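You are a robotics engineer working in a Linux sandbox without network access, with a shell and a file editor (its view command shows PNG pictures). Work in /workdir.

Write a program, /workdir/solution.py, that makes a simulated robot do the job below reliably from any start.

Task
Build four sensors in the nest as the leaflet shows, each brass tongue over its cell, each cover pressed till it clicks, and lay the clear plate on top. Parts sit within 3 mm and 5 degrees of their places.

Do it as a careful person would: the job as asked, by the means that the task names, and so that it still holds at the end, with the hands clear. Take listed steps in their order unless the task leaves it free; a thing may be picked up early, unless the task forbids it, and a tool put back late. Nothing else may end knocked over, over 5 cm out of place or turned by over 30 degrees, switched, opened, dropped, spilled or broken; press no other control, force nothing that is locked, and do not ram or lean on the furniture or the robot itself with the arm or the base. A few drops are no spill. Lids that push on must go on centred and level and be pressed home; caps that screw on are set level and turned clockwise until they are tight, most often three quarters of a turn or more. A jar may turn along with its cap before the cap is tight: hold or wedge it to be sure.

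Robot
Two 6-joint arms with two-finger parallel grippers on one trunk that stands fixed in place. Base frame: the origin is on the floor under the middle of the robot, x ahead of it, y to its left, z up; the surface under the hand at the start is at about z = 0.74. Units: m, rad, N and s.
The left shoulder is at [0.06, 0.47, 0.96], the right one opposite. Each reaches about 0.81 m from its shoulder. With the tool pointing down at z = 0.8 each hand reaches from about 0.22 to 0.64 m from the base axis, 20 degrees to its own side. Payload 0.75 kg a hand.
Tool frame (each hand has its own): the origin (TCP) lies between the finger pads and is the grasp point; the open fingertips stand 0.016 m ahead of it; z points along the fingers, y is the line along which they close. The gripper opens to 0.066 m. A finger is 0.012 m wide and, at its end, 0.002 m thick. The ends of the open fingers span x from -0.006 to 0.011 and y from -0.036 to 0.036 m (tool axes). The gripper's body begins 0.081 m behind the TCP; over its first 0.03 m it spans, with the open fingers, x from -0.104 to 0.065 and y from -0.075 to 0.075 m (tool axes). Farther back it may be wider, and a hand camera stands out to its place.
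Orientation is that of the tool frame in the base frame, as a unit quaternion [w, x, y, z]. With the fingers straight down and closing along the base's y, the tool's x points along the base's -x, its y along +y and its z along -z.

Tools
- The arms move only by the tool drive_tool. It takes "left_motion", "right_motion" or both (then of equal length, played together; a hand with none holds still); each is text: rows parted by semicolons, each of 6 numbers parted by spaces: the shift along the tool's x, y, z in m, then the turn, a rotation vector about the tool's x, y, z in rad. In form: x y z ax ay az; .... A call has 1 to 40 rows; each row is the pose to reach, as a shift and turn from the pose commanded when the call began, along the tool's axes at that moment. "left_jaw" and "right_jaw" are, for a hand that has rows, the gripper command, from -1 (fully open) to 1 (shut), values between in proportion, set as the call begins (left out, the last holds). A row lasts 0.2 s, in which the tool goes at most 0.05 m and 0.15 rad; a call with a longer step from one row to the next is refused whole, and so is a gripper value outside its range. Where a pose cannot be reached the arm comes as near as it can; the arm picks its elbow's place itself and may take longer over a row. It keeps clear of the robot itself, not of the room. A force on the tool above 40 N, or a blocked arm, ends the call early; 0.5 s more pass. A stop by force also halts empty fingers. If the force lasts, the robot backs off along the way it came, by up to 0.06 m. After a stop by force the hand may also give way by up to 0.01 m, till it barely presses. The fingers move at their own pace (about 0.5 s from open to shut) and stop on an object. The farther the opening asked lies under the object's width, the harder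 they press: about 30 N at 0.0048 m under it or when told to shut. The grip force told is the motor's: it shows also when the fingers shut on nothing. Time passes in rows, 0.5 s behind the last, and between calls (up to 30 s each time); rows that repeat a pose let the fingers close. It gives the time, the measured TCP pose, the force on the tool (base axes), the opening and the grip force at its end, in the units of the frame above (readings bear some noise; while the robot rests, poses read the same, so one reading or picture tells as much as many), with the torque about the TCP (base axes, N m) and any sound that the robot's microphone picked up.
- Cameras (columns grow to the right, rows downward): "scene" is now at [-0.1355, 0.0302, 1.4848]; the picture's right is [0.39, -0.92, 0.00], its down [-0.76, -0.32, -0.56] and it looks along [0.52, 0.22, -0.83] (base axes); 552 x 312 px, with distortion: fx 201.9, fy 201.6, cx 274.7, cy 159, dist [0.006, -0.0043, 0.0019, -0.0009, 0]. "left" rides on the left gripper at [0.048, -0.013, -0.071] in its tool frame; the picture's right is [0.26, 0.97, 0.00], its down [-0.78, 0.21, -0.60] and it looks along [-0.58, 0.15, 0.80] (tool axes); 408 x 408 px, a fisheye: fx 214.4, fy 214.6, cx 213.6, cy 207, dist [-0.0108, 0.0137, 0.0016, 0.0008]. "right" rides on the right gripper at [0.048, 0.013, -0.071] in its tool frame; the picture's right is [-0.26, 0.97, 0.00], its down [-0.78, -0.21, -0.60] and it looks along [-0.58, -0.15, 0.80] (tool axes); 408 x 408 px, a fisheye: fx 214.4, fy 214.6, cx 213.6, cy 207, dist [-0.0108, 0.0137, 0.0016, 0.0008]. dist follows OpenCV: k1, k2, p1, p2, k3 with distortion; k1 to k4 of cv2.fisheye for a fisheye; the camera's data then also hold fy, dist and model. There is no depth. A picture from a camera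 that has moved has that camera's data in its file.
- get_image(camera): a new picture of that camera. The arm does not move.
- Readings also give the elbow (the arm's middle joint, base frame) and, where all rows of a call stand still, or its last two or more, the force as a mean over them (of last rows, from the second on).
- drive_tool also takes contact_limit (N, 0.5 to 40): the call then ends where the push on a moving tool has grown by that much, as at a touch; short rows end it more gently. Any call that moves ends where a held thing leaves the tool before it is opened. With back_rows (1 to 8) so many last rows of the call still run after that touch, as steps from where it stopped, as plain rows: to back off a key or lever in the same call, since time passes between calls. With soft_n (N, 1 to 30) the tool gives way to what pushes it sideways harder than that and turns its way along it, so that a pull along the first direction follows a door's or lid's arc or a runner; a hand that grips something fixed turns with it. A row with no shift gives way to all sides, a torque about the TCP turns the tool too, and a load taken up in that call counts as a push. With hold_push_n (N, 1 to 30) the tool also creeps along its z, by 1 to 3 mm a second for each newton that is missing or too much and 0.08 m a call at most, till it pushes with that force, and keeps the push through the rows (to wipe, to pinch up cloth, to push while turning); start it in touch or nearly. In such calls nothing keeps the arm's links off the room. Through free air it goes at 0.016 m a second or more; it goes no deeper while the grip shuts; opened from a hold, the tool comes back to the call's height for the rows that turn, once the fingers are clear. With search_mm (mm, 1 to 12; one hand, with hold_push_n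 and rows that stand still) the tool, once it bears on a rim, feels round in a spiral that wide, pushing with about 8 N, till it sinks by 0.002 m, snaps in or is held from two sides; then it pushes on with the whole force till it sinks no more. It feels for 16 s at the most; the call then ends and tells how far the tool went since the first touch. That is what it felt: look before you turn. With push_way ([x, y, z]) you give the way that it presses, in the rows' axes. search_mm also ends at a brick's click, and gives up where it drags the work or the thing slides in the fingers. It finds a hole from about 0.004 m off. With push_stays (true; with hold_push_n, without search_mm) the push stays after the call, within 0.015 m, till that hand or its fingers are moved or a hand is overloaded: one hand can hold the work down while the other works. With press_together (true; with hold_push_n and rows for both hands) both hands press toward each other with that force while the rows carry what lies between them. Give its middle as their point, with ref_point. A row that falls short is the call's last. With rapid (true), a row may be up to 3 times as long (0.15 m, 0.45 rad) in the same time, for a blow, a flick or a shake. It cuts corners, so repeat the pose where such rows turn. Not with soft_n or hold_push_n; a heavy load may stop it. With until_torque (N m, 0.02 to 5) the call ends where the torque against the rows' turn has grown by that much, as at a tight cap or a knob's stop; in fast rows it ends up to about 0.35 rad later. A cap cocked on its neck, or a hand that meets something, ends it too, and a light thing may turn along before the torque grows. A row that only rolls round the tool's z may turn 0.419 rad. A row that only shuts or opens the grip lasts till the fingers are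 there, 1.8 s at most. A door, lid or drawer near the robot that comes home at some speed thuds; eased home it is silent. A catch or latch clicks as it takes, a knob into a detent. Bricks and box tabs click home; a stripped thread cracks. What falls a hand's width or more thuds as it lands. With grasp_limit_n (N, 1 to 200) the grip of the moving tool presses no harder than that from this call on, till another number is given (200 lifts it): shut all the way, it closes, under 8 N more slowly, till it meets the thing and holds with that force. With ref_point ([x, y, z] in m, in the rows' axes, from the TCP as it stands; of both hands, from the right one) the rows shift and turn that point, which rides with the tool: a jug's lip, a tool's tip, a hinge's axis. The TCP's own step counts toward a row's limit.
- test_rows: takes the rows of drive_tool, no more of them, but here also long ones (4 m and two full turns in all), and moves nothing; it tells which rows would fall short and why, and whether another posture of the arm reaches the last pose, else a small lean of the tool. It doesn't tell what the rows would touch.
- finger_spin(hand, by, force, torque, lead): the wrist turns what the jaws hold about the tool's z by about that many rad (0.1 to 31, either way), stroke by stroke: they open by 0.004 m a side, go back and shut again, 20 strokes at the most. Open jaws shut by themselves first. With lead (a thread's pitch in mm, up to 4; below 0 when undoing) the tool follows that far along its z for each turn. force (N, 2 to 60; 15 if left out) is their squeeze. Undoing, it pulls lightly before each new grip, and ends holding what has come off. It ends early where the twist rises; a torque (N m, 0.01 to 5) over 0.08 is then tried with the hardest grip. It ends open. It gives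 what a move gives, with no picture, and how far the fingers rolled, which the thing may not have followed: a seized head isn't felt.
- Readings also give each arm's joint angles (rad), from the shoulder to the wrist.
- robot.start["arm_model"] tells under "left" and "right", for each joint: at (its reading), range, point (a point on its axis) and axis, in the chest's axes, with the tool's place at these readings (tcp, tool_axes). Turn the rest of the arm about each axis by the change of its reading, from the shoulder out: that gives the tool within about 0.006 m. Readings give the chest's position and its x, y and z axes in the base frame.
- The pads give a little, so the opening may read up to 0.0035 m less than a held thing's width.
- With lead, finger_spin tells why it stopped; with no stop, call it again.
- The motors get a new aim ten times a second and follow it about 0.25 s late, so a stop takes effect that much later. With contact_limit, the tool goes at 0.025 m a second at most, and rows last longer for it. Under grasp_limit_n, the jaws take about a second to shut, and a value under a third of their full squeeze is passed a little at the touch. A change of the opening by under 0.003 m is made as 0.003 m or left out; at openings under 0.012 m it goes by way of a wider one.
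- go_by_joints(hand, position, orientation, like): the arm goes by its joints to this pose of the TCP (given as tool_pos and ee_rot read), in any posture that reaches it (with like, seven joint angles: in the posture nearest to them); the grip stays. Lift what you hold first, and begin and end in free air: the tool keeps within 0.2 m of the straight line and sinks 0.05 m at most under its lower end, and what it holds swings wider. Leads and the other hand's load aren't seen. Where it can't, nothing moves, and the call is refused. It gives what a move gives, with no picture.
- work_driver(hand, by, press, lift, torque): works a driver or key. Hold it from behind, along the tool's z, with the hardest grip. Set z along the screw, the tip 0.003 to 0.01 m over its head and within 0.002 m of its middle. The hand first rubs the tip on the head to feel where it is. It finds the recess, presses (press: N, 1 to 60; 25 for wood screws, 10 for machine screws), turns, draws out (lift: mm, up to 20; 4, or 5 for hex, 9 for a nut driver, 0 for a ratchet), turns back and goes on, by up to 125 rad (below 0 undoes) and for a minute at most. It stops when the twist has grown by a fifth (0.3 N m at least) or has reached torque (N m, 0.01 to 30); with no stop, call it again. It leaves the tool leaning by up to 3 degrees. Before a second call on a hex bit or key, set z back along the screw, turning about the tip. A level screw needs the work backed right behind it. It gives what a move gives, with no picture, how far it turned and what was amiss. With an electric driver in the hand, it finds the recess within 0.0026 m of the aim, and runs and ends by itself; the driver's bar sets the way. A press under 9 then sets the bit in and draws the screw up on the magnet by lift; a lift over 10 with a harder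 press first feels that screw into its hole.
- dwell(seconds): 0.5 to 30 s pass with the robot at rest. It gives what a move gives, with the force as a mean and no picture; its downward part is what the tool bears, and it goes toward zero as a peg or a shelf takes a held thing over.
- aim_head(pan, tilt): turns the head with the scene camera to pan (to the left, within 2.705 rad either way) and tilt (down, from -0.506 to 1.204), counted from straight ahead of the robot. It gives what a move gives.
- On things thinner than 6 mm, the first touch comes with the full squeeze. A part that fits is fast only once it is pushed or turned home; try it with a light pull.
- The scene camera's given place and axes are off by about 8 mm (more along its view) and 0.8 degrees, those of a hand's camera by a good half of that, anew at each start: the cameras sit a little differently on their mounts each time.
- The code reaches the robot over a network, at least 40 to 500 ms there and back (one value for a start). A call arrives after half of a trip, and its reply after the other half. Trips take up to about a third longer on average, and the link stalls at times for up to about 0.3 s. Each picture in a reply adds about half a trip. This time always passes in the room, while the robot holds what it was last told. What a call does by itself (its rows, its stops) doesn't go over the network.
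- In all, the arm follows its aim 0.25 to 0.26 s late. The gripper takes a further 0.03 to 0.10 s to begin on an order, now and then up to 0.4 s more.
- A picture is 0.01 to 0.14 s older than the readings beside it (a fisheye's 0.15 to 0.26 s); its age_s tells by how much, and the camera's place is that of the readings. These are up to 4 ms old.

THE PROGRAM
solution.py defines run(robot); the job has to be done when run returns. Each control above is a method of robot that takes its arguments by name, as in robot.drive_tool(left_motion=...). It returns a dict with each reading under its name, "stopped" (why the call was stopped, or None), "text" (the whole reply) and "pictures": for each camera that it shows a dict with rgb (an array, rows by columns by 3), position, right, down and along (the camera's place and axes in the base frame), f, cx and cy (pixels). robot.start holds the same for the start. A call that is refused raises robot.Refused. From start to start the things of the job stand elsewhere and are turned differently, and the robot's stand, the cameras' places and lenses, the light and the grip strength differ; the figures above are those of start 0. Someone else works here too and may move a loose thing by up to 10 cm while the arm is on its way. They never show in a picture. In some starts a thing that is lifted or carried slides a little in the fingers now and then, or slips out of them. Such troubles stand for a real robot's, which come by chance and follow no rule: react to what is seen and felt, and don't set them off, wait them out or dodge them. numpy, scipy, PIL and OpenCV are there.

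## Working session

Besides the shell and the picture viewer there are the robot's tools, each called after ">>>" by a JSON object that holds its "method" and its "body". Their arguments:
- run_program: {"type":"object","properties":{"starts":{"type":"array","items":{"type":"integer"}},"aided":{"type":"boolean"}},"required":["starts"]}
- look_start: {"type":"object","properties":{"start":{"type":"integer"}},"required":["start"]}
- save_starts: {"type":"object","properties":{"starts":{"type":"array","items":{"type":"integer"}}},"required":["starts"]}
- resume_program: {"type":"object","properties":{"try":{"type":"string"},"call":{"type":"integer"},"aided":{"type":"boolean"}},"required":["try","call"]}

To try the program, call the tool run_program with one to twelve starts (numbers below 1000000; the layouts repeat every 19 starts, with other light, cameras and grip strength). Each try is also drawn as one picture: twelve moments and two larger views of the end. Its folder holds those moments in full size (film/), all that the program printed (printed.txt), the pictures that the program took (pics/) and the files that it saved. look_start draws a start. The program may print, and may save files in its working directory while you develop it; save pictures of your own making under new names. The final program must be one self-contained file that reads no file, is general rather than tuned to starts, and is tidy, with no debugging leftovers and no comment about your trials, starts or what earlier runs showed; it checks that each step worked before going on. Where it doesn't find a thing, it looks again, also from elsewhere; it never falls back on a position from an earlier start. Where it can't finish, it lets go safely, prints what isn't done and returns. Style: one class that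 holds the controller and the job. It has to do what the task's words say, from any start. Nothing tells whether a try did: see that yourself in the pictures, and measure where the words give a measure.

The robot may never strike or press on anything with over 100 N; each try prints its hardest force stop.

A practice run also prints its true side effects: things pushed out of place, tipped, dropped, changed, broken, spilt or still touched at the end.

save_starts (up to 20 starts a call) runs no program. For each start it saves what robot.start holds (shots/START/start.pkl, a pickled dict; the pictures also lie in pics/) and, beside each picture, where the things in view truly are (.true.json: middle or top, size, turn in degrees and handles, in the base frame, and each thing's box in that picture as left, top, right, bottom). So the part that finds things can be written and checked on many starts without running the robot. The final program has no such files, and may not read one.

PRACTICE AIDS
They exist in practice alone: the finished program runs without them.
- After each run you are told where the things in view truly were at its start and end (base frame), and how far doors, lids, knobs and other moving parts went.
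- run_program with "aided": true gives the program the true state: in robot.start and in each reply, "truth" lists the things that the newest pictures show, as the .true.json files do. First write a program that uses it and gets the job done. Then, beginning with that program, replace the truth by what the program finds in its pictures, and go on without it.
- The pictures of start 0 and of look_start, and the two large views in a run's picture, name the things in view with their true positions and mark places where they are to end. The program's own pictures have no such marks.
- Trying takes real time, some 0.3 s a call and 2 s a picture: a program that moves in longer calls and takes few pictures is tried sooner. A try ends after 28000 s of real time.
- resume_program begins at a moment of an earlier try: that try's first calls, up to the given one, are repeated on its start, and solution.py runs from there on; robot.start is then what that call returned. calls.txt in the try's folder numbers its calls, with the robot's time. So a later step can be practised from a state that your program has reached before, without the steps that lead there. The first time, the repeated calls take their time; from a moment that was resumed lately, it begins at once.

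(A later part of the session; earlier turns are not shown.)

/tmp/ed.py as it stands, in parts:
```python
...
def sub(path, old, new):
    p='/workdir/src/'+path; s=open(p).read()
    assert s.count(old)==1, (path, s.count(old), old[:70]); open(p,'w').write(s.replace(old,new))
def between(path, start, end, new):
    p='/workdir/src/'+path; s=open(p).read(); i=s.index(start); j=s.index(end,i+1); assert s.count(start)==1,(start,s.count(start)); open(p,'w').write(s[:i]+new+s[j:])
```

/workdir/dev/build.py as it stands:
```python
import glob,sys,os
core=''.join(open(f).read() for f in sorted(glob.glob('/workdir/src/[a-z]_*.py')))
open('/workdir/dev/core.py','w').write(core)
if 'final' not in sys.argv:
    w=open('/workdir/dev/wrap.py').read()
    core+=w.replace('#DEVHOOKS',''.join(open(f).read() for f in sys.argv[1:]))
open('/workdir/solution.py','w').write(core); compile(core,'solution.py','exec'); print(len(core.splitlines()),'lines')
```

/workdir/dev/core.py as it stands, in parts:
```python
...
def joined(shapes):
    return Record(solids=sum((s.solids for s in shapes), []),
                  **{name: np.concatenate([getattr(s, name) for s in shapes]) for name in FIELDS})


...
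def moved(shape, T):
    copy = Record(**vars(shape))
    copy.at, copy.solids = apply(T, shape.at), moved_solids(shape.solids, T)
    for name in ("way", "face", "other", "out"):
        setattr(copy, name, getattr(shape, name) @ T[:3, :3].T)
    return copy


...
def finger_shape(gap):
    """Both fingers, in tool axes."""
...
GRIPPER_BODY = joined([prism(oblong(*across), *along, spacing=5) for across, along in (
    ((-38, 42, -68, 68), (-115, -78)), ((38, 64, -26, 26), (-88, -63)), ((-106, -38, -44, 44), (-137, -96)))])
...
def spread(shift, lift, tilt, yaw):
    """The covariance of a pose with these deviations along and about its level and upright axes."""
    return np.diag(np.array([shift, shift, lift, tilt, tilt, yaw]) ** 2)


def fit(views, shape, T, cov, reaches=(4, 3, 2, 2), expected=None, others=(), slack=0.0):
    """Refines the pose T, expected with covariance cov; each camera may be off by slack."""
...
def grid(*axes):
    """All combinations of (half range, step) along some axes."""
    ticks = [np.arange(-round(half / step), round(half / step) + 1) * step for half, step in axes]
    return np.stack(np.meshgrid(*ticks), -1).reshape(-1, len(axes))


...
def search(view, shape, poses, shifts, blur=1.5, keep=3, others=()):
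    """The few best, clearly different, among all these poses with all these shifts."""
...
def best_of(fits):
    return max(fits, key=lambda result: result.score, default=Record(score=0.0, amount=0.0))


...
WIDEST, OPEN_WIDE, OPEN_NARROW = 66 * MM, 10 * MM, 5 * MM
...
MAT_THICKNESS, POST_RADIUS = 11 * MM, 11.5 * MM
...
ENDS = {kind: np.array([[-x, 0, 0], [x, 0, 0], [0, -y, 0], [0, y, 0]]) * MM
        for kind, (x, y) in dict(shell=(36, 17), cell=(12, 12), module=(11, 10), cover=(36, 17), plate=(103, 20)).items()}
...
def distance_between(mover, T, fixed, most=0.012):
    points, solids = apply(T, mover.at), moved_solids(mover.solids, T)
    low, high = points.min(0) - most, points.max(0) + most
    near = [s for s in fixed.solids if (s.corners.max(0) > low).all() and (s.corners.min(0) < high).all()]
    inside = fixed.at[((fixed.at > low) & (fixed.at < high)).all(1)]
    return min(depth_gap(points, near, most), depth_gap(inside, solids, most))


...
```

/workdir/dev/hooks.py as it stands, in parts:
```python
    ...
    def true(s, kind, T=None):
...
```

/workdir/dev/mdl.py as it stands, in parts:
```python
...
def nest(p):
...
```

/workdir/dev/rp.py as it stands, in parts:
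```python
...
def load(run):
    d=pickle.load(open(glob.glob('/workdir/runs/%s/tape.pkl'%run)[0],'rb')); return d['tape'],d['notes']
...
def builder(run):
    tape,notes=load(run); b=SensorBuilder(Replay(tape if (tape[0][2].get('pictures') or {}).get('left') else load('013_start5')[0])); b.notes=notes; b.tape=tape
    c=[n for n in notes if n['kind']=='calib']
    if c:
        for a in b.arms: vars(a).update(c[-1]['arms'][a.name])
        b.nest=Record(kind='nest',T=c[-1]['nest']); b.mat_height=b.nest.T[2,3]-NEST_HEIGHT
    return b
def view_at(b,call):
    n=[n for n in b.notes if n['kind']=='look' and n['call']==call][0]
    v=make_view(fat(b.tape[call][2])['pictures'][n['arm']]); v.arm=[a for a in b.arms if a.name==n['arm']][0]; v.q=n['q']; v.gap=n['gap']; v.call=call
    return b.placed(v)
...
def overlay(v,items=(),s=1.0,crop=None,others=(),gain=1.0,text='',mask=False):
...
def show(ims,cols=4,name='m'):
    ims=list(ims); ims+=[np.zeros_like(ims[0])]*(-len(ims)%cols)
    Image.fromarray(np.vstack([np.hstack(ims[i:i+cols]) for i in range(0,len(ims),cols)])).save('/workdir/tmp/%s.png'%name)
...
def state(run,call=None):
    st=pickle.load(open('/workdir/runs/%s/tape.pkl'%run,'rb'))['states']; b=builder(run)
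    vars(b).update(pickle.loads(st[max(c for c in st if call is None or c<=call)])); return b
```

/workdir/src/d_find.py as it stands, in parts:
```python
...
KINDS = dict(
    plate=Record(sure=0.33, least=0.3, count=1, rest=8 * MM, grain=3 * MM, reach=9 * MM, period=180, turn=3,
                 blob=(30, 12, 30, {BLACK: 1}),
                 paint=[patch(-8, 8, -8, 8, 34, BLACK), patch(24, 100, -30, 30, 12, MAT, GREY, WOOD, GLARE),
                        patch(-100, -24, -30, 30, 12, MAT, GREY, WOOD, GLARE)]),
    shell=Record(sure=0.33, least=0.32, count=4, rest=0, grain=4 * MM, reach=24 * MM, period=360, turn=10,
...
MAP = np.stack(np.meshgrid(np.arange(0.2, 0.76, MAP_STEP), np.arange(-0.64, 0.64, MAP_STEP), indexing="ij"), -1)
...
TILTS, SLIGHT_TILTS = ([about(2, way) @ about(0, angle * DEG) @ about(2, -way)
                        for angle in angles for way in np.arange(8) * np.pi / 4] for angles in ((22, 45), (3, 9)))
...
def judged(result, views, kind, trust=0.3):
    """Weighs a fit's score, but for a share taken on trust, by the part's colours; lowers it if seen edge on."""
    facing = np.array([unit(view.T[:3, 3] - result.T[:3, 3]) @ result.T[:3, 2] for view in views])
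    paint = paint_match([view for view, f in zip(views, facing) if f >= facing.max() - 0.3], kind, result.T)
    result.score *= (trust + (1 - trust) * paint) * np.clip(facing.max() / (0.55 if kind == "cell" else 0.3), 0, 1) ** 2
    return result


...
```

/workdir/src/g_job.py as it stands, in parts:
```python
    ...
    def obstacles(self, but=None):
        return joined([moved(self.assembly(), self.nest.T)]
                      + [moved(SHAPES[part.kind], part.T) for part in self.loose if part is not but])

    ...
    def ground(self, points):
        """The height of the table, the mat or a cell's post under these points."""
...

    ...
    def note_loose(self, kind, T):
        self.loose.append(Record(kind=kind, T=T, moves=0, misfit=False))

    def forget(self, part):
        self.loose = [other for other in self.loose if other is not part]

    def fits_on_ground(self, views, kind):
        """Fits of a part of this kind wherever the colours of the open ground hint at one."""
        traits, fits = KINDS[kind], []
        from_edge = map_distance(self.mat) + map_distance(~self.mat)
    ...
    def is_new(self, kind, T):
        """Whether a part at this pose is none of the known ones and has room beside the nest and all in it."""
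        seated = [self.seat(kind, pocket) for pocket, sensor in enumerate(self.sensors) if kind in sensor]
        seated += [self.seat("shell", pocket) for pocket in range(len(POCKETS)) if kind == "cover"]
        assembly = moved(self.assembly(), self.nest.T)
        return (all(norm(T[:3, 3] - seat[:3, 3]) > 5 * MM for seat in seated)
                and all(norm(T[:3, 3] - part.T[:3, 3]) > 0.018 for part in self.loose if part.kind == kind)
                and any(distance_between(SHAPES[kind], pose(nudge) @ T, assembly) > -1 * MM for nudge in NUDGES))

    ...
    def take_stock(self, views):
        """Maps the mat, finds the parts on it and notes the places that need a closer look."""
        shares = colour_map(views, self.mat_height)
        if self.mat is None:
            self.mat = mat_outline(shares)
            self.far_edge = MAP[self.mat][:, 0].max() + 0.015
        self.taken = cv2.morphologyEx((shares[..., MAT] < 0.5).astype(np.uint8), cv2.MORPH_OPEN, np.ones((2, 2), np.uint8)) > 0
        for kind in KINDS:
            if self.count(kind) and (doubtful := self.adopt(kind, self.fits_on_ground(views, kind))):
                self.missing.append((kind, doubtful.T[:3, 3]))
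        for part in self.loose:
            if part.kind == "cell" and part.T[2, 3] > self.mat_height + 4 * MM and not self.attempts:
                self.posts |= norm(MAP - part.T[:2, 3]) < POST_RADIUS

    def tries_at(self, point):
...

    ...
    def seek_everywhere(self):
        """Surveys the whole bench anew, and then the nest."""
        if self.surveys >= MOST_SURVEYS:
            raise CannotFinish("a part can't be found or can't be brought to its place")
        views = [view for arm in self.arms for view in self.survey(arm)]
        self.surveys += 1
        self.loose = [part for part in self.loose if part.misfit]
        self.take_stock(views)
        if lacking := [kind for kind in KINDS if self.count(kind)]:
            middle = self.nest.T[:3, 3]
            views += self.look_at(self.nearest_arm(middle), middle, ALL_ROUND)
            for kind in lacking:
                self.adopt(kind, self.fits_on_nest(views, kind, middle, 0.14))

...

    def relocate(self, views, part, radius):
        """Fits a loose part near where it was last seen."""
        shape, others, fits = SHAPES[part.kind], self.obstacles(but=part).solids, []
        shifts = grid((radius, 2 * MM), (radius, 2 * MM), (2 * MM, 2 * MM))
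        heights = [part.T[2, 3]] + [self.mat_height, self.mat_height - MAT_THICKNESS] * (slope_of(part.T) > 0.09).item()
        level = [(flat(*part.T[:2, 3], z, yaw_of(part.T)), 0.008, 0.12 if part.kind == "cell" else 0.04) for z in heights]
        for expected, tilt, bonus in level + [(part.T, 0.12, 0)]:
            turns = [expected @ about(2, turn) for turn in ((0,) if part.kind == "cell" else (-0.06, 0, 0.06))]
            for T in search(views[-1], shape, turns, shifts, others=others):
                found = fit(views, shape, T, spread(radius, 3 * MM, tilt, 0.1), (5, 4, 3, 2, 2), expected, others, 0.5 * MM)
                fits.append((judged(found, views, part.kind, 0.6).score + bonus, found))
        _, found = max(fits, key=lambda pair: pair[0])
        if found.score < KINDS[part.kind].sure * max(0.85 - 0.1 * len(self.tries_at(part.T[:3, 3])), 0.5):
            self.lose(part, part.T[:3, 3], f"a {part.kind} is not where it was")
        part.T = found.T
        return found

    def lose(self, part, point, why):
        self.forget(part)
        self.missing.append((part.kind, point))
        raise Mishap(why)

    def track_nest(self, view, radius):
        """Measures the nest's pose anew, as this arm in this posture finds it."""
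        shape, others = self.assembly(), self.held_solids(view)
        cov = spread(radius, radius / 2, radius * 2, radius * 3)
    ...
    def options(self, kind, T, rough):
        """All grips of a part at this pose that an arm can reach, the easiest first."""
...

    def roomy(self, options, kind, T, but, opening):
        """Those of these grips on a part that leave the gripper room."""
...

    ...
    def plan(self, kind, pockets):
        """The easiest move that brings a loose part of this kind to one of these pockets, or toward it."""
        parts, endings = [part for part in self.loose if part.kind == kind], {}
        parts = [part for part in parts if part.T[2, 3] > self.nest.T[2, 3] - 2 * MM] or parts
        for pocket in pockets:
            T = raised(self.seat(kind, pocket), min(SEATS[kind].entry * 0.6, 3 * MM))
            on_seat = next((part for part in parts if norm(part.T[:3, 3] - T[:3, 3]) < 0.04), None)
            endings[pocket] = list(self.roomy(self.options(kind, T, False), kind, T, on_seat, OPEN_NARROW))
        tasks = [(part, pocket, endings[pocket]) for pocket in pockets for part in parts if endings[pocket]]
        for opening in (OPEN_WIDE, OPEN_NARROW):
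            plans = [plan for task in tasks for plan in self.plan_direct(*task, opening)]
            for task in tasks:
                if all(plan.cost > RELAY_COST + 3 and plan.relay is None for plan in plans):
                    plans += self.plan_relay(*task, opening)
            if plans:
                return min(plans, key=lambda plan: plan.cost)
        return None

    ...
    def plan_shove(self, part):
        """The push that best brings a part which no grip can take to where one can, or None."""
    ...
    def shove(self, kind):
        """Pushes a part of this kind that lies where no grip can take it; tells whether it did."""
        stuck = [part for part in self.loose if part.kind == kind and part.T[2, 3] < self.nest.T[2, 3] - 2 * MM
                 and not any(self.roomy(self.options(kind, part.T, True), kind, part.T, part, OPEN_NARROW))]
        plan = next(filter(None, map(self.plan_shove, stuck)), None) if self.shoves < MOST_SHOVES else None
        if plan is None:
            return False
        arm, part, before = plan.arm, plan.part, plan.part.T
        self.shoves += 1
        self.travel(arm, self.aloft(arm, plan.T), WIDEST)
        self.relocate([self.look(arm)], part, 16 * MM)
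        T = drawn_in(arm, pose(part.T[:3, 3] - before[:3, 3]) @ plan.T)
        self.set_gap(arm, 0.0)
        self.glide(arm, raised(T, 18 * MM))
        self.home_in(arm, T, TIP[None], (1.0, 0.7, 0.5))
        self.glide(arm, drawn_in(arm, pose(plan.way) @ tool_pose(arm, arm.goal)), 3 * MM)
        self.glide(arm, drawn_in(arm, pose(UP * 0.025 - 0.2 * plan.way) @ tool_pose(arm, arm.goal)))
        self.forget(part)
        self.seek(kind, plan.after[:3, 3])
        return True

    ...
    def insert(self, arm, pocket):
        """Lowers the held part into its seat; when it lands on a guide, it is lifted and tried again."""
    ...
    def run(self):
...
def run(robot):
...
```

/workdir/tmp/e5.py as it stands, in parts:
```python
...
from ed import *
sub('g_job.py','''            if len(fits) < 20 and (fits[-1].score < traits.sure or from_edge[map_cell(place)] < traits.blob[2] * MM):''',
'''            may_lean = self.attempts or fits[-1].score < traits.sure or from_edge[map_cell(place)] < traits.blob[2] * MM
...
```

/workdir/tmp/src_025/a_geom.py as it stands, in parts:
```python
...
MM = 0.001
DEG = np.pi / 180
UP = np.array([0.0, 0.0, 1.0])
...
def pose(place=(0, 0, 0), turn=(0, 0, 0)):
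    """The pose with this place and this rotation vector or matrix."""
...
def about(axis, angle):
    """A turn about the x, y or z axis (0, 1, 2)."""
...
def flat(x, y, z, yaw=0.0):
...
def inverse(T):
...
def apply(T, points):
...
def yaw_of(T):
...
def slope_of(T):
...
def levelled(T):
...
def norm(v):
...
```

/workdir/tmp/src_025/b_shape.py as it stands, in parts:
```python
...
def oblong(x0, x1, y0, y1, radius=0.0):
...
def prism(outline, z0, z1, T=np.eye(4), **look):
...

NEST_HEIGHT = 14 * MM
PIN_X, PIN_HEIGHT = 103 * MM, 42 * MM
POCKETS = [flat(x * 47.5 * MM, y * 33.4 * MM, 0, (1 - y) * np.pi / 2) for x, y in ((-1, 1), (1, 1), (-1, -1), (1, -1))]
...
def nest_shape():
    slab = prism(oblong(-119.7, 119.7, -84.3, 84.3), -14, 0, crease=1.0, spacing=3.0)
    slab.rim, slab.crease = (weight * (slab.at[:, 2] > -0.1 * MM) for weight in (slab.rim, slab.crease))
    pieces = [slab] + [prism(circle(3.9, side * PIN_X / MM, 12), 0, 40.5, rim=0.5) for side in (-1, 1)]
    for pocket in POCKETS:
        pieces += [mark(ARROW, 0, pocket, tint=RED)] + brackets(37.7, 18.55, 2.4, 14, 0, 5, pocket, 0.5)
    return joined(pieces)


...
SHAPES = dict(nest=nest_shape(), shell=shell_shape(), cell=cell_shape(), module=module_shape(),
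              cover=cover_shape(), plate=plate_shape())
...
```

```bash
cd /workdir; python3 - <<'E'
import sys; sys.path.insert(0,'dev')
from ed import *
sub('g_job.py','''        self.loose = [part for part in self.loose if part.misfit]
''','''        self.missing += [(part.kind, part.T[:3, 3]) for part in self.loose if self.on_nest(part) and not part.misfit]
        self.loose = [part for part in self.loose if part.misfit]
''')
sub('g_job.py','''        for part in self.loose:
            if part.kind == "cell" and part.T[2, 3] > self.mat_height + 4 * MM and not self.attempts:
                self.posts |= norm(MAP - part.T[:2, 3]) < POST_RADIUS
''','')
sub('g_job.py','''        self.loose.append(Record(kind=kind, T=T, moves=0, misfit=False))
''','''        self.loose.append(Record(kind=kind, T=T, moves=0, misfit=False))
        if kind == "cell" and T[2, 3] > self.mat_height + 4 * MM and not self.attempts:
            self.posts |= norm(MAP - T[:2, 3]) < POST_RADIUS

    def on_nest(self, part):
        """Whether a loose part lies on the nest or leans against it."""
        return (np.abs(apply(inverse(self.nest.T), apply(part.T, ENDS[part.kind]))[:, :2]) < NEST_HALF).all(1).any()
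''')
sub('g_job.py','parts = [part for part in parts if part.T[2, 3] > self.nest.T[2, 3] - 2 * MM] or parts','parts = [part for part in parts if self.on_nest(part)] or parts')
sub('g_job.py','if part.kind == kind and part.T[2, 3] < self.nest.T[2, 3] - 2 * MM\n','if part.kind == kind\n')
sub('b_shape.py','NEST_HEIGHT = 14 * MM\n','NEST_HEIGHT, NEST_HALF = 14 * MM, np.array([119.7, 84.3]) * MM\n')
sub('b_shape.py','slab = prism(oblong(-119.7, 119.7, -84.3, 84.3), -14, 0,','slab = prism(oblong(*np.outer(NEST_HALF, (-1, 1)).ravel() / MM), -14, 0,')
between('g_job.py','    def relocate(self, views, part, radius):','    def lose(self','''    def relocate(self, views, part, radius):
        """Fits a loose part near where it was last seen: level, as it lay and, in doubt, leaning any way."""
        traits, shape, others = KINDS[part.kind], SHAPES[part.kind], self.obstacles(but=part).solids
        shifts = grid((radius, 2 * MM), (radius, 2 * MM), (2 * MM, 2 * MM))
        turns = [about(2, turn) for turn in ((0,) if part.kind == "cell" else (-0.06, 0, 0.06))]

        def fits(poses, tilt, bonus):
            for T in search(views[-1], shape, [start @ turn for start in poses for turn in turns], shifts, others=others):
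                expected = poses[0] if len(poses) == 1 else T
                found = fit(views, shape, T, spread(radius, 3 * MM, tilt, 0.1), (5, 4, 3, 2, 2), expected, others, 0.5 * MM)
                found.merit = judged(found, views, part.kind, 0.6).score + bonus
                yield found

        tried, top = list(fits([part.T], 0.12, 0)), pose(UP * shape.solids[0].corners[:, 2].max())
        for z in [part.T[2, 3]] + [self.mat_height, self.mat_height - MAT_THICKNESS] * (slope_of(part.T) > 0.09).item():
            tried += fits([flat(*part.T[:2, 3], z, yaw_of(part.T))], 0.008, 0.12 if part.kind == "cell" else 0.04)
        if best_of(tried).score < 1.3 * traits.sure:
            tried += fits([levelled(part.T @ top) @ tilt @ inverse(top) for tilt in TILTS], 0.15, -0.03)
        found = max(tried, key=lambda result: result.merit)
        if found.score < traits.sure * max(0.85 - 0.1 * len(self.tries_at(part.T[:3, 3])), 0.5):
            self.lose(part, part.T[:3, 3], f"a {part.kind} is not where it was")
        part.T = found.T
        return found

''')
E
grep -n "def levelled" -A6 src/a_geom.py; python3 dev/build.py dev/hooks.py; cat > dev/treloc.py <<'E'
import sys,os; sys.path.insert(0,'/workdir/dev')
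from rp import *
R=pickle.load(open('/workdir/tmp/reloc.pkl','rb')); last=None
for k,r in enumerate(R):
    if r.score>1.3*KINDS[r.kind].sure or not r.run.startswith(tuple(sys.argv[1:])): continue
    if last!=r.run: b=builder(r.run); st=pickle.load(open('/workdir/runs/%s/tape.pkl'%r.run,'rb'))['states']; last=r.run
    vars(b).update(pickle.loads(st[max(c for c in st if c<=r.call)]))
    p=min((p for p in b.loose if p.kind==r.kind),key=lambda p:norm(p.T[:3,3]-r.T0[:3,3])); p.T=r.T0
    second=R[k-1].kind==r.kind and r.call-R[k-1].call==2
    V=[view_at(b,c) for c in ([r.call-2] if second else [])+[r.call]]; t0=time.time()
    try: f=b.relocate(V,p,.004 if second else .016); new='%d %.2f'%(slope_of(f.T)/DEG,f.score)
    except Mishap: new='lost'
    old='lost' if r.T is None else '%d %.2f'%(slope_of(r.T)/DEG,r.score)
    if old!=new: print(r.run[2:],r.call,r.kind,'true',r.true and r.true['tilt'],'old',old,'new',new,'%.1fs'%(time.time()-t0))
E
python3 dev/treloc.py 022 023 > tmp/a.txt & python3 dev/treloc.py 024 025 > tmp/b.txt; wait; cat tmp/a.txt tmp/b.txt
```

```text
75:def levelled(T):
76-    return flat(*T[:3, 3], yaw_of(T))
77-
78-
79-def nearest_half_turn(T, like):
80-    """Of the two poses of a thing that looks the same turned by half, the one more like another."""
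81-    return T if T[:3, 0] @ like[:3, 0] > 0 else T @ about(2, np.pi)
1988 lines
2_start10 298 module true 0 old 0 0.27 new 0 0.30 0.5s
2_start12 80 shell true 0 old 0 0.42 new 0 0.44 0.2s
2_start12 422 module true 0 old 0 0.37 new 0 0.48 0.2s
2_start12 450 module true 0 old 0 0.27 new 0 0.40 0.2s
2_start12 452 module true 0 old 0 0.35 new 0 0.44 0.2s
2_start12 513 module true 0 old 0 0.38 new 0 0.43 0.2s
2_start14 224 module true 0 old 0 0.28 new 0 0.36 1.0s
2_start14 226 module true 0 old 0 0.34 new 0 0.41 0.2s
2_start15 157 shell true 0 old 0 0.40 new 0 0.44 0.2s
2_start15 159 shell true 0 old 0 0.41 new 0 0.44 0.2s
2_start15 457 module true 0 old 0 0.30 new 0 0.40 0.2s
2_start15 459 module true 0 old 0 0.32 new 0 0.40 0.2s
2_start16 110 shell true 0 old 0 0.38 new 0 0.43 1.1s
2_start16 112 shell true 0 old 0 0.38 new 0 0.43 0.7s
2_start16 542 module true 0 old 27 0.20 new 0 0.37 1.2s
2_start16 544 module true 0 old 25 0.17 new 0 0.36 0.7s
2_start17 234 module true 0 old 0 0.38 new 0 0.44 0.2s
2_start17 532 module true 5 old 7 0.36 new 0 0.39 0.2s
2_start17 534 module true 5 old 6 0.33 new 6 0.39 0.6s
2_start3 195 module true 0 old 0 0.37 new 0 0.43 0.2s
2_start3 403 module true 0 old 0 0.37 new 0 0.46 0.2s
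2_start3 459 module true 37 old lost new 32 0.64 1.1s
2_start3 494 module true 0 old 0 0.36 new 0 0.40 0.2s
2_start8 282 module true 0 old 0 0.33 new 0 0.40 0.2s
2_start8 284 module true 0 old 0 0.32 new 0 0.38 0.5s
3_start19 518 module true 0 old 0 0.34 new 0 0.41 0.2s
3_start22 524 module true 0 old 0 0.31 new 0 0.36 1.0s
3_start22 526 module true 0 old 0 0.31 new 0 0.37 0.5s
3_start23 250 module true 0 old 0 0.32 new 0 0.36 1.0s
3_start23 288 module true 0 old 0 0.36 new 0 0.47 0.2s
3_start23 290 module true 0 old 0 0.29 new 0 0.38 0.6s
3_start23 600 module true 0 old 0 0.31 new 0 0.41 0.2s
3_start25 505 module true 0 old 0 0.34 new 0 0.40 0.2s
3_start25 507 module true 0 old 0 0.31 new 0 0.38 0.5s
3_start25 555 module true 0 old 0 0.32 new 0 0.40 0.2s
3_start25 557 module true 0 old 0 0.34 new 0 0.39 0.2s
3_start25 612 module true 0 old 0 0.34 new 0 0.39 0.2s
3_start25 614 module true 0 old 0 0.33 new 0 0.37 0.5s
3_start26 228 module true 0 old 0 0.33 new 0 0.46 0.2s
3_start26 230 module true 0 old 0 0.32 new 0 0.44 0.2s
3_start26 526 module true 0 old lost new 0 0.31 1.0s
3_start26 542 module true 0 old 0 0.24 new 0 0.36 1.0s
3_start26 544 module true 0 old 0 0.29 new 0 0.40 0.2s
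3_start31 510 module true 0 old 0 0.36 new 0 0.49 0.2s
3_start31 512 module true 0 old 0 0.37 new 0 0.50 0.2s
3_start35 268 module true 0 old 0 0.37 new 0 0.44 0.2s
4_start38 471 cell true None old lost new 22 0.48 0.5s
4_start38 603 cell true None old lost new 25 0.46 0.5s
4_start38 619 cell true 90 old lost new 25 0.50 0.4s
4_start40 421 cell true 25 old lost new 24 0.59 0.4s
4_start40 433 cell true 25 old lost new 26 0.58 0.4s
4_start40 445 cell true 25 old 0 0.36 new 22 0.60 0.4s
4_start52 338 cell true 26 old lost new 23 0.59 0.4s
4_start55 402 cell true 25 old 16 0.52 new 50 0.63 0.4s
4_start55 594 module true 5 old 2 0.36 new 0 0.36 1.0s
5_start46 845 cover true 26 old 0 0.48 new 21 0.59 1.1s
5_start46 847 cover true 26 old 0 0.46 new 28 0.63 0.5s
5_start48 469 shell true 0 old 1 0.35 new 0 0.53 1.1s
5_start50 890 cover true None old 20 0.43 new lost 1.1s
5_start50 912 cover true None old 3 0.46 new 21 0.50 0.9s
```

```bash
cd /workdir; cat > tmp/t.py <<'E'
import sys; sys.path.insert(0,'/workdir/dev')
from rp import *
b=state('025_start44',231); p=[p for p in b.loose if p.kind=='shell'][0]; print(p.T[:3,3],b.on_nest(p),apply(inverse(b.nest.T),p.T[:3,3]),slope_of(p.T)/DEG)
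O=b.options('shell',p.T,True); print(len(O),len(list(b.roomy(O,'shell',p.T,p,OPEN_NARROW))))
t0=time.time(); r=b.plan_shove(p); print(r and (r.way,r.T[:3,3]),time.time()-t0)
for o in O[:400:25]:
    obs=joined([b.obstacles(p),moved(SHAPES['shell'],p.T)]); g=o.grip.width+OPEN_NARROW
    pts=apply(o.T,finger_shape(round(g,3)).at); body=apply(o.T,GRIPPER_BODY.at)
    print(o.arm.name,'%.1f'%o.cost,o.grip.rough,'tipz %.1f'%((pts[:,2]-b.ground(pts)).min()*1e3),'fing %.1f'%(distance_between(finger_shape(round(g,3)),o.T,obs)*1e3),'body %.1f'%(distance_between(GRIPPER_BODY,o.T,obs)*1e3))
V=[view_at(b,n['call']) for n in b.notes if n['kind']=='look' and 222<=n['call']<=231]
show([overlay(v,[(SHAPES['shell'],p.T)],2,(p.T[:3,3],100)) for v in V])
E
python3 tmp/t.py
```

```text
[0.5252 0.1463 0.7787] True [-0.0766  0.0442  0.0125] 29.767109253601266
16 0
None 0.028995752334594727
left 2.1 True tipz 13.8 fing -1.7 body 8.3
```

View /workdir/tmp/m.png

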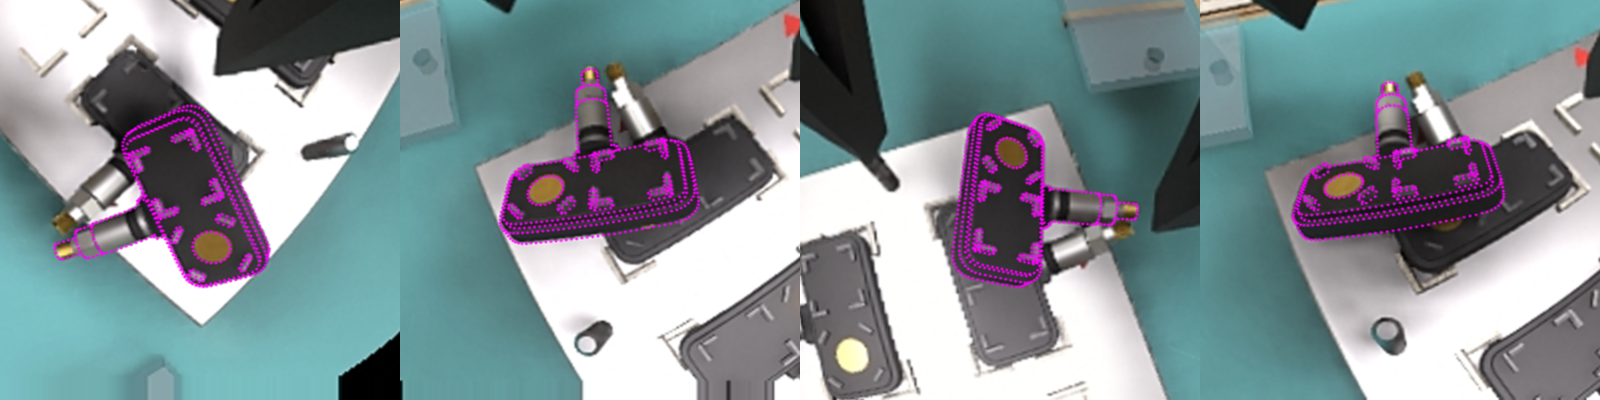

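```bash
cd /workdir; python3 dev/build.py dev/hooks.py; python3 dev/lint.py; cp -r src tmp/src_026
```

```text
1988 lines
unused globals ['run']
unknown self. set() unused methods set() unused attrs set()
long lines [1304, 1519, 1758, 1770, 1895]
```

>>> {"method": "run_program", "body": {"starts": [58,60,61,63,65,66,67,69,70,73], "aided": true}}

```text
start 58: the program ran to its end; ended at 1719 s after 897 calls; force stops 0; side effects: none; picture: runs/026_start58/film.png
truly, at the start (base frame, m): sensor nest middle [0.471, 0.002, 0.779], turned 175.0 degrees; sensor shell middle [0.341, 0.287, 0.763], turned -95.0 degrees; button cell middle [0.444, -0.118, 0.761], turned -90.0 degrees; radio module middle [0.303, -0.206, 0.758], turned -179.0 degrees; sensor shell middle [0.34, 0.397, 0.763], turned -148.0 degrees; button cell middle [0.444, -0.176, 0.761], turned -90.0 degrees; radio module middle [0.305, 0.085, 0.755], turned -52.0 degrees; sensor shell middle [0.375, 0.168, 0.763], turned -173.0 degrees; button cell middle [0.444, -0.234, 0.761], turned -90.0 degrees; radio module middle [0.319, -0.275, 0.755], turned 99.0 degrees; sensor shell middle [0.459, 0.276, 0.763], turned -80.0 degrees; button cell middle [0.443, -0.292, 0.761], turned -90.0 degrees; radio module middle [0.429, -0.376, 0.744], turned 95.0 degrees; weight plate middle [0.581, 0.327, 0.776], turned -90.0 degrees; snap cover middle [0.496, -0.209, 0.757], turned -105.0 degrees; snap cover middle [0.521, -0.353, 0.753], turned -180.0 degrees
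truly, at the end (base frame, m): sensor nest middle [0.47, 0.002, 0.779], turned 176.0 degrees; sensor shell middle [0.428, 0.058, 0.777], turned -4.0 degrees; sensor shell middle [0.513, -0.054, 0.777], turned 176.0 degrees; sensor shell middle [0.521, 0.052, 0.777], turned -4.0 degrees; sensor shell middle [0.42, -0.047, 0.777], turned 176.0 degrees; weight plate middle [0.469, 0.002, 0.803], turned 176.0 degrees; snap cover middle [0.421, -0.027, 0.779], turned -5.0 degrees; snap cover middle [0.519, 0.032, 0.779], turned 176.0 degrees; snap cover middle [0.426, 0.038, 0.779], turned 177.0 degrees; snap cover middle [0.514, -0.034, 0.779], turned 176.0 degrees
Setback: the cover does not go in.
Four sensors are built and the plate lies on top.
real 1196 s cpu 146

start 60: the program ran to its end; ended at 2048 s after 885 calls; force stops 0; side effects: none; picture: runs/026_start60/film.png
truly, at the start (base frame, m): sensor nest middle [0.465, 0.04, 0.779], turned -90.0 degrees; sensor shell middle [0.331, 0.251, 0.763], turned -94.0 degrees; button cell middle [0.44, -0.135, 0.761], turned -90.0 degrees; radio module middle [0.542, -0.107, 0.755], turned 7.0 degrees; sensor shell middle [0.333, 0.35, 0.763], turned -171.0 degrees; button cell middle [0.44, -0.193, 0.761], turned -90.0 degrees; radio module middle [0.298, 0.097, 0.755], turned 138.0 degrees; sensor shell middle [0.465, 0.246, 0.763], turned -88.0 degrees; button cell middle [0.44, -0.251, 0.761], turned -90.0 degrees; radio module middle [0.342, -0.358, 0.755], turned -9.0 degrees; sensor shell middle [0.465, 0.357, 0.763], turned -85.0 degrees; button cell middle [0.44, -0.309, 0.761], turned -90.0 degrees; radio module middle [0.469, -0.368, 0.75], turned 23.0 degrees; weight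 plate middle [0.575, 0.31, 0.776], turned -90.0 degrees; snap cover middle [0.313, -0.031, 0.757], turned 176.0 degrees; snap cover middle [0.515, -0.275, 0.757], turned -90.0 degrees
truly, at the end (base frame, m): sensor nest middle [0.465, 0.04, 0.779], turned -90.0 degrees; sensor shell middle [0.412, -0.007, 0.777], turned 90.0 degrees; button cell middle [0.432, 0.07, 0.777], turned 87.0 degrees; radio module middle [0.433, 0.0, 0.779], turned 90.0 degrees; sensor shell middle [0.411, 0.087, 0.777], turned 90.0 degrees; button cell middle [0.433, -0.025, 0.777], turned 45.0 degrees; sensor shell middle [0.518, -0.007, 0.777], turned -90.0 degrees; radio module middle [0.498, -0.014, 0.779], turned -90.0 degrees; sensor shell middle [0.519, 0.087, 0.777], turned -90.0 degrees; button cell middle [0.497, 0.011, 0.777], turned 123.0 degrees; radio module middle [0.475, -0.378, 0.744], turned 6.0 degrees; weight plate middle [0.575, 0.31, 0.776], turned -90.0 degrees; snap cover middle [0.498, 0.087, 0.779], turned 90.0 degrees; snap cover middle [0.515, -0.275, 0.757], turned -90.0 degrees; snap cover middle [0.61, -0.129, 0.757], turned 108.0 degrees; snap cover middle [0.585, -0.275, 0.757], turned -90.0 degrees
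Setback: stopped in row 4 (left hand): the held thing left the tool.
Setback: the module does not go in.
Setback: the module needs another grip.
Setback: the module does not sit right.
Setback: the module does not sit well in the fingers.
Setback: the module needs another grip.
Setback: the module needs another grip.
Setback: the grip on a module missed.
Stopping: a part can't be found or can't be brought to its place.
Not done: module in pocket 3, cover in pocket 2, cover in pocket 3, cover in pocket 4, plate.
real 1801 s cpu 637

start 61: the program ran to its end; ended at 1618 s after 771 calls; force stops 0; side effects: none; picture: runs/026_start61/film.png
truly, at the start (base frame, m): sensor nest middle [0.463, 0.036, 0.779], turned -90.0 degrees; sensor shell middle [0.306, -0.06, 0.768], turned -93.0 degrees; button cell middle [0.439, -0.139, 0.761], turned -90.0 degrees; radio module middle [0.591, -0.018, 0.755], turned -79.0 degrees; sensor shell middle [0.318, 0.333, 0.763], turned -177.0 degrees; button cell middle [0.44, -0.197, 0.761], turned -90.0 degrees; radio module middle [0.612, -0.169, 0.755], turned -13.0 degrees; sensor shell middle [0.462, 0.242, 0.763], turned -88.0 degrees; button cell middle [0.44, -0.255, 0.761], turned -90.0 degrees; radio module middle [0.312, -0.275, 0.755], turned 79.0 degrees; sensor shell middle [0.447, 0.453, 0.759], turned 69.0 degrees; button cell middle [0.441, -0.313, 0.761], turned -90.0 degrees; radio module middle [0.37, -0.271, 0.755], turned -169.0 degrees; weight plate middle [0.571, 0.307, 0.776], turned -90.0 degrees; snap cover middle [0.515, -0.168, 0.757], turned -90.0 degrees; snap cover middle [0.516, -0.278, 0.757], turned -90.0 degrees
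truly, at the end (base frame, m): sensor nest middle [0.463, 0.036, 0.779], turned -89.0 degrees; sensor shell middle [0.517, -0.01, 0.777], turned -89.0 degrees; sensor shell middle [0.41, 0.083, 0.777], turned 91.0 degrees; sensor shell middle [0.516, 0.084, 0.777], turned -90.0 degrees; sensor shell middle [0.411, -0.011, 0.777], turned 91.0 degrees; weight plate middle [0.463, 0.036, 0.803], turned 91.0 degrees; snap cover middle [0.431, -0.011, 0.779], turned -89.0 degrees; snap cover middle [0.496, -0.01, 0.779], turned 91.0 degrees; snap cover middle [0.495, 0.084, 0.779], turned 90.0 degrees; snap cover middle [0.43, 0.084, 0.779], turned -89.0 degrees
Setback: right hand out of reach, approached as far as the arm can.
Setback: right hand out of reach, approached as far as the arm can.
Setback: a module is not where it was.
Setback: the cover needs another grip.
Four sensors are built and the plate lies on top.
real 1143 s cpu 175

start 63: the program ran to its end; ended at 1694 s after 673 calls; force stops 0; side effects: none; picture: runs/026_start63/film.png
truly, at the start (base frame, m): sensor nest middle [0.515, 0.04, 0.779], turned -90.0 degrees; sensor shell middle [0.396, 0.238, 0.763], turned -72.0 degrees; button cell middle [0.49, -0.135, 0.761], turned -90.0 degrees; radio module middle [0.349, -0.316, 0.755], turned -38.0 degrees; sensor shell middle [0.376, 0.434, 0.766], turned -170.0 degrees; button cell middle [0.49, -0.193, 0.761], turned -90.0 degrees; radio module middle [0.355, 0.13, 0.755], turned 7.0 degrees; sensor shell middle [0.515, 0.246, 0.763], turned -88.0 degrees; button cell middle [0.49, -0.251, 0.761], turned -90.0 degrees; radio module middle [0.378, -0.209, 0.755], turned -115.0 degrees; sensor shell middle [0.515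, 0.406, 0.763], turned -137.0 degrees; button cell middle [0.49, -0.309, 0.761], turned -90.0 degrees; radio module middle [0.441, -0.291, 0.755], turned 31.0 degrees; weight plate middle [0.625, 0.31, 0.776], turned -90.0 degrees; snap cover middle [0.555, -0.134, 0.757], turned -54.0 degrees; snap cover middle [0.565, -0.275, 0.757], turned -90.0 degrees
truly, at the end (base frame, m): sensor nest middle [0.497, 0.065, 0.779], turned -97.0 degrees; sensor shell middle [0.439, 0.025, 0.777], turned 83.0 degrees; button cell middle [0.436, 0.1, 0.77], turned -95.0 degrees; radio module middle [0.349, -0.316, 0.755], turned -38.0 degrees; sensor shell middle [0.544, 0.012, 0.777], turned -97.0 degrees; button cell middle [0.537, 0.125, 0.777], turned -152.0 degrees; sensor shell middle [0.555, 0.105, 0.777], turned -97.0 degrees; button cell middle [0.526, 0.032, 0.777], turned -162.0 degrees; radio module middle [0.378, -0.209, 0.755], turned -115.0 degrees; sensor shell middle [0.45, 0.118, 0.777], turned 83.0 degrees; radio module middle [0.44, -0.291, 0.755], turned 31.0 degrees; weight plate middle [0.625, 0.31, 0.776], turned -90.0 degrees; snap cover middle [0.555, -0.134, 0.757], turned -54.0 degrees; snap cover middle [0.459, 0.022, 0.779], turned 84.0 degrees; snap cover middle [0.647, -0.148, 0.757], turned 20.0 degrees; snap cover middle [0.635, -0.275, 0.757], turned -90.0 degrees
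Setback: stopped in row 4 (left hand): the held thing left the tool.
Stopping: a part can't be found or can't be brought to its place.
Not done: cell in pocket 2, module in pocket 2, module in pocket 3, module in pocket 4, cover in pocket 2, cover in pocket 3, cover in pocket 4, plate.
real 1478 s cpu 450

start 65: the program ran to its end; ended at 1630 s after 768 calls; force stops 0; side effects: none; picture: runs/026_start65/film.png
truly, at the start (base frame, m): sensor nest middle [0.515, -0.01, 0.779], turned -90.0 degrees; sensor shell middle [0.41, 0.194, 0.763], turned -94.0 degrees; button cell middle [0.49, -0.185, 0.761], turned -90.0 degrees; radio module middle [0.647, -0.101, 0.755], turned -23.0 degrees; sensor shell middle [0.42, 0.304, 0.763], turned 7.0 degrees; button cell middle [0.49, -0.243, 0.761], turned -90.0 degrees; radio module middle [0.433, -0.264, 0.755], turned -4.0 degrees; sensor shell middle [0.515, 0.196, 0.763], turned -88.0 degrees; button cell middle [0.49, -0.301, 0.761], turned -90.0 degrees; radio module middle [0.403, -0.419, 0.749], turned 32.0 degrees; sensor shell middle [0.515, 0.307, 0.763], turned -85.0 degrees; button cell middle [0.49, -0.359, 0.761], turned -90.0 degrees; radio module middle [0.362, -0.296, 0.755], turned 155.0 degrees; weight plate middle [0.625, 0.26, 0.776], turned -90.0 degrees; snap cover middle [0.505, -0.419, 0.754], turned 3.0 degrees; snap cover middle [0.544, -0.337, 0.757], turned -110.0 degrees
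truly, at the end (base frame, m): sensor nest middle [0.485, -0.007, 0.778], turned -88.0 degrees; sensor shell middle [0.432, -0.056, 0.776], turned 92.0 degrees; sensor shell middle [0.43, 0.039, 0.776], turned 92.0 degrees; sensor shell middle [0.539, -0.053, 0.776], turned -88.0 degrees; sensor shell middle [0.537, 0.042, 0.776], turned -88.0 degrees; weight plate middle [0.485, -0.008, 0.802], turned -88.0 degrees; snap cover middle [0.451, 0.039, 0.779], turned -88.0 degrees; snap cover middle [0.452, -0.056, 0.779], turned -89.0 degrees; snap cover middle [0.519, -0.054, 0.779], turned -89.0 degrees; snap cover middle [0.516, 0.041, 0.779], turned -89.0 degrees
Setback: the module needs another grip.
Setback: a cover is not where it was.
Four sensors are built and the plate lies on top.
real 1109 s cpu 157

start 66: the program ran to its end; ended at 1404 s after 738 calls; force stops 0; side effects: none; picture: runs/026_start66/film.png
truly, at the start (base frame, m): sensor nest middle [0.397, -0.091, 0.779], turned 177.0 degrees; sensor shell middle [0.354, 0.106, 0.763], turned 74.0 degrees; button cell middle [0.431, -0.222, 0.761], turned -88.0 degrees; radio module middle [0.301, -0.26, 0.755], turned -37.0 degrees; sensor shell middle [0.335, 0.264, 0.763], turned -89.0 degrees; button cell middle [0.433, -0.28, 0.761], turned -88.0 degrees; radio module middle [0.575, -0.17, 0.755], turned -146.0 degrees; sensor shell middle [0.444, 0.215, 0.763], turned 79.0 degrees; button cell middle [0.435, -0.338, 0.761], turned -88.0 degrees; radio module middle [0.525, -0.23, 0.755], turned 71.0 degrees; sensor shell middle [0.342, 0.376, 0.753], turned 12.0 degrees; button cell middle [0.437, -0.396, 0.761], turned -88.0 degrees; radio module middle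 [0.368, -0.419, 0.755], turned 133.0 degrees; weight plate middle [0.551, 0.227, 0.776], turned -88.0 degrees; snap cover middle [0.303, -0.351, 0.757], turned -86.0 degrees; snap cover middle [0.511, -0.36, 0.757], turned -88.0 degrees
truly, at the end (base frame, m): sensor nest middle [0.397, -0.09, 0.779], turned 177.0 degrees; sensor shell middle [0.353, -0.035, 0.777], turned -3.0 degrees; sensor shell middle [0.441, -0.146, 0.777], turned 177.0 degrees; sensor shell middle [0.446, -0.039, 0.777], turned -3.0 degrees; sensor shell middle [0.347, -0.142, 0.777], turned 177.0 degrees; weight plate middle [0.396, -0.091, 0.803], turned -3.0 degrees; snap cover middle [0.348, -0.122, 0.779], turned 177.0 degrees; snap cover middle [0.352, -0.056, 0.779], turned 178.0 degrees; snap cover middle [0.445, -0.059, 0.779], turned 177.0 degrees; snap cover middle [0.442, -0.126, 0.779], turned 177.0 degrees
Setback: stopped in row 4 (left hand): the held thing left the tool.
Four sensors are built and the plate lies on top.
real 1010 s cpu 151

start 67: the program ran to its end; ended at 2085 s after 988 calls; force stops 0; side effects: none; picture: runs/026_start67/film.png
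truly, at the start (base frame, m): sensor nest middle [0.515, -0.11, 0.779], turned -90.0 degrees; sensor shell middle [0.41, 0.094, 0.763], turned -94.0 degrees; button cell middle [0.49, -0.285, 0.761], turned -90.0 degrees; radio module middle [0.39, 0.016, 0.755], turned -134.0 degrees; sensor shell middle [0.41, 0.205, 0.763], turned -91.0 degrees; button cell middle [0.49, -0.343, 0.761], turned -90.0 degrees; radio module middle [0.368, -0.056, 0.755], turned -60.0 degrees; sensor shell middle [0.515, 0.096, 0.763], turned -88.0 degrees; button cell middle [0.49, -0.401, 0.761], turned -90.0 degrees; sensor shell middle [0.513, 0.226, 0.763], turned 33.0 degrees; button cell middle [0.49, -0.459, 0.761], turned -90.0 degrees; radio module middle [0.413, -0.486, 0.755], turned -136.0 degrees; weight plate middle [0.625, 0.16, 0.776], turned -90.0 degrees; snap cover middle [0.565, -0.315, 0.757], turned -90.0 degrees; snap cover middle [0.565, -0.425, 0.757], turned -90.0 degrees; snap cover middle [0.38, -0.399, 0.757], turned -162.0 degrees
truly, at the end (base frame, m): sensor nest middle [0.515, -0.111, 0.779], turned -90.0 degrees; sensor shell middle [0.461, -0.158, 0.777], turned 90.0 degrees; sensor shell middle [0.568, -0.158, 0.777], turned -90.0 degrees; sensor shell middle [0.462, -0.063, 0.777], turned 90.0 degrees; sensor shell middle [0.568, -0.064, 0.777], turned -90.0 degrees; weight plate middle [0.625, 0.16, 0.776], turned -90.0 degrees; snap cover middle [0.481, -0.158, 0.779], turned -90.0 degrees; snap cover middle [0.547, -0.158, 0.779], turned 90.0 degrees; snap cover middle [0.547, -0.064, 0.779], turned 89.0 degrees; snap cover middle [0.482, -0.064, 0.779], turned -90.0 degrees
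Setback: the shell does not go in.
Stopping: a part can't be found or can't be brought to its place.
Not done: plate.
real 1393 s cpu 220

start 69: the program ran to its end; ended at 1506 s after 710 calls; force stops 0; side effects: none; picture: runs/026_start69/film.png
truly, at the start (base frame, m): sensor nest middle [0.449, 0.075, 0.779], turned 92.0 degrees; sensor shell middle [0.353, 0.258, 0.763], turned -93.0 degrees; button cell middle [0.44, -0.119, 0.761], turned -89.0 degrees; radio module middle [0.301, 0.005, 0.755], turned 44.0 degrees; sensor shell middle [0.35, 0.369, 0.763], turned -90.0 degrees; button cell middle [0.441, -0.177, 0.761], turned -89.0 degrees; radio module middle [0.336, -0.225, 0.755], turned -92.0 degrees; sensor shell middle [0.454, 0.28, 0.763], turned 179.0 degrees; button cell middle [0.443, -0.235, 0.761], turned -89.0 degrees; radio module middle [0.378, -0.095, 0.755], turned 129.0 degrees; sensor shell middle [0.453, 0.387, 0.763], turned -176.0 degrees; button cell middle [0.444, -0.293, 0.761], turned -89.0 degrees; radio module middle [0.323, -0.322, 0.755], turned -146.0 degrees; weight plate middle [0.566, 0.329, 0.776], turned -89.0 degrees; snap cover middle [0.521, -0.132, 0.757], turned 128.0 degrees; snap cover middle [0.518, -0.257, 0.757], turned -89.0 degrees
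truly, at the end (base frame, m): sensor nest middle [0.449, 0.074, 0.779], turned 92.0 degrees; sensor shell middle [0.5, 0.124, 0.777], turned -88.0 degrees; sensor shell middle [0.504, 0.029, 0.777], turned -88.0 degrees; sensor shell middle [0.397, 0.025, 0.777], turned 92.0 degrees; sensor shell middle [0.394, 0.119, 0.777], turned 92.0 degrees; weight plate middle [0.448, 0.075, 0.803], turned 92.0 degrees; snap cover middle [0.48, 0.123, 0.779], turned 92.0 degrees; snap cover middle [0.418, 0.026, 0.779], turned 92.0 degrees; snap cover middle [0.415, 0.12, 0.779], turned 92.0 degrees; snap cover middle [0.484, 0.029, 0.779], turned -88.0 degrees
Setback: the cover needs another grip.
Four sensors are built and the plate lies on top.
real 1053 s cpu 145

start 70: the program ran to its end; ended at 1820 s after 727 calls; force stops 0; side effects: none; picture: runs/026_start70/film.png
truly, at the start (base frame, m): sensor nest middle [0.46, -0.121, 0.779], turned -90.0 degrees; sensor shell middle [0.343, 0.052, 0.763], turned 100.0 degrees; button cell middle [0.436, -0.296, 0.761], turned -90.0 degrees; radio module middle [0.59, -0.106, 0.755], turned -35.0 degrees; sensor shell middle [0.331, 0.295, 0.759], turned 64.0 degrees; button cell middle [0.436, -0.354, 0.761], turned -90.0 degrees; radio module middle [0.334, -0.379, 0.755], turned -92.0 degrees; sensor shell middle [0.459, 0.085, 0.763], turned -88.0 degrees; button cell middle [0.436, -0.412, 0.761], turned -90.0 degrees; radio module middle [0.33, -0.083, 0.755], turned -170.0 degrees; sensor shell middle [0.445, 0.199, 0.763], turned 89.0 degrees; button cell middle [0.437, -0.47, 0.761], turned -90.0 degrees; radio module middle [0.306, -0.513, 0.755], turned -22.0 degrees; weight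 plate middle [0.568, 0.15, 0.776], turned -90.0 degrees; snap cover middle [0.511, -0.326, 0.757], turned -90.0 degrees; snap cover middle [0.511, -0.436, 0.757], turned -90.0 degrees
truly, at the end (base frame, m): sensor nest middle [0.46, -0.121, 0.779], turned -90.0 degrees; sensor shell middle [0.513, -0.168, 0.777], turned -89.0 degrees; button cell middle [0.492, -0.056, 0.777], turned -152.0 degrees; radio module middle [0.615, -0.021, 0.755], turned -41.0 degrees; sensor shell middle [0.512, -0.073, 0.777], turned -90.0 degrees; button cell middle [0.493, -0.151, 0.777], turned -130.0 degrees; radio module middle [0.426, -0.067, 0.779], turned 90.0 degrees; sensor shell middle [0.406, -0.169, 0.777], turned 90.0 degrees; button cell middle [0.426, -0.092, 0.777], turned -60.0 degrees; radio module middle [0.493, -0.176, 0.779], turned -88.0 degrees; sensor shell middle [0.406, -0.074, 0.777], turned 90.0 degrees; weight plate middle [0.568, 0.15, 0.776], turned -90.0 degrees; snap cover middle [0.426, -0.169, 0.779], turned -89.0 degrees; snap cover middle [0.511, -0.436, 0.757], turned -90.0 degrees; snap cover middle [0.604, -0.25, 0.757], turned 70.0 degrees; snap cover middle [0.581, -0.435, 0.757], turned -90.0 degrees
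Setback: a module is not where it was.
Stopping: a part can't be found or can't be brought to its place.
Not done: module in pocket 4, cover in pocket 2, cover in pocket 3, cover in pocket 4, plate.
real 1528 s cpu 460

start 73: the program ran to its end; ended at 1385 s after 772 calls; force stops 0; side effects: none; picture: runs/026_start73/film.png
truly, at the start (base frame, m): sensor nest middle [0.457, -0.057, 0.779], turned -90.0 degrees; sensor shell middle [0.333, 0.133, 0.763], turned -28.0 degrees; button cell middle [0.433, -0.232, 0.761], turned -90.0 degrees; radio module middle [0.454, -0.465, 0.75], turned 6.0 degrees; sensor shell middle [0.321, 0.333, 0.763], turned 97.0 degrees; button cell middle [0.433, -0.29, 0.761], turned -90.0 degrees; radio module middle [0.329, -0.257, 0.755], turned 152.0 degrees; sensor shell middle [0.455, 0.141, 0.763], turned -21.0 degrees; button cell middle [0.433, -0.348, 0.761], turned -90.0 degrees; radio module middle [0.36, -0.428, 0.755], turned 50.0 degrees; sensor shell middle [0.451, 0.287, 0.763], turned 111.0 degrees; button cell middle [0.434, -0.406, 0.761], turned -90.0 degrees; radio module middle [0.294, -0.385, 0.755], turned 11.0 degrees; weight plate middle [0.565, 0.214, 0.776], turned -90.0 degrees; snap cover middle [0.508, -0.261, 0.757], turned -90.0 degrees; snap cover middle [0.508, -0.371, 0.757], turned -90.0 degrees
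truly, at the end (base frame, m): sensor nest middle [0.457, -0.056, 0.779], turned -90.0 degrees; sensor shell middle [0.402, -0.01, 0.777], turned 90.0 degrees; sensor shell middle [0.403, -0.104, 0.777], turned 90.0 degrees; sensor shell middle [0.511, -0.102, 0.777], turned -90.0 degrees; sensor shell middle [0.51, -0.009, 0.777], turned -89.0 degrees; weight plate middle [0.456, -0.056, 0.803], turned -89.0 degrees; snap cover middle [0.489, -0.009, 0.779], turned 90.0 degrees; snap cover middle [0.423, -0.104, 0.779], turned -89.0 degrees; snap cover middle [0.423, -0.01, 0.779], turned 90.0 degrees; snap cover middle [0.49, -0.103, 0.779], turned -90.0 degrees
Setback: a module is not where it was.
Setback: the module needs another grip.
Four sensors are built and the plate lies on top.
real 1012 s cpu 148
```

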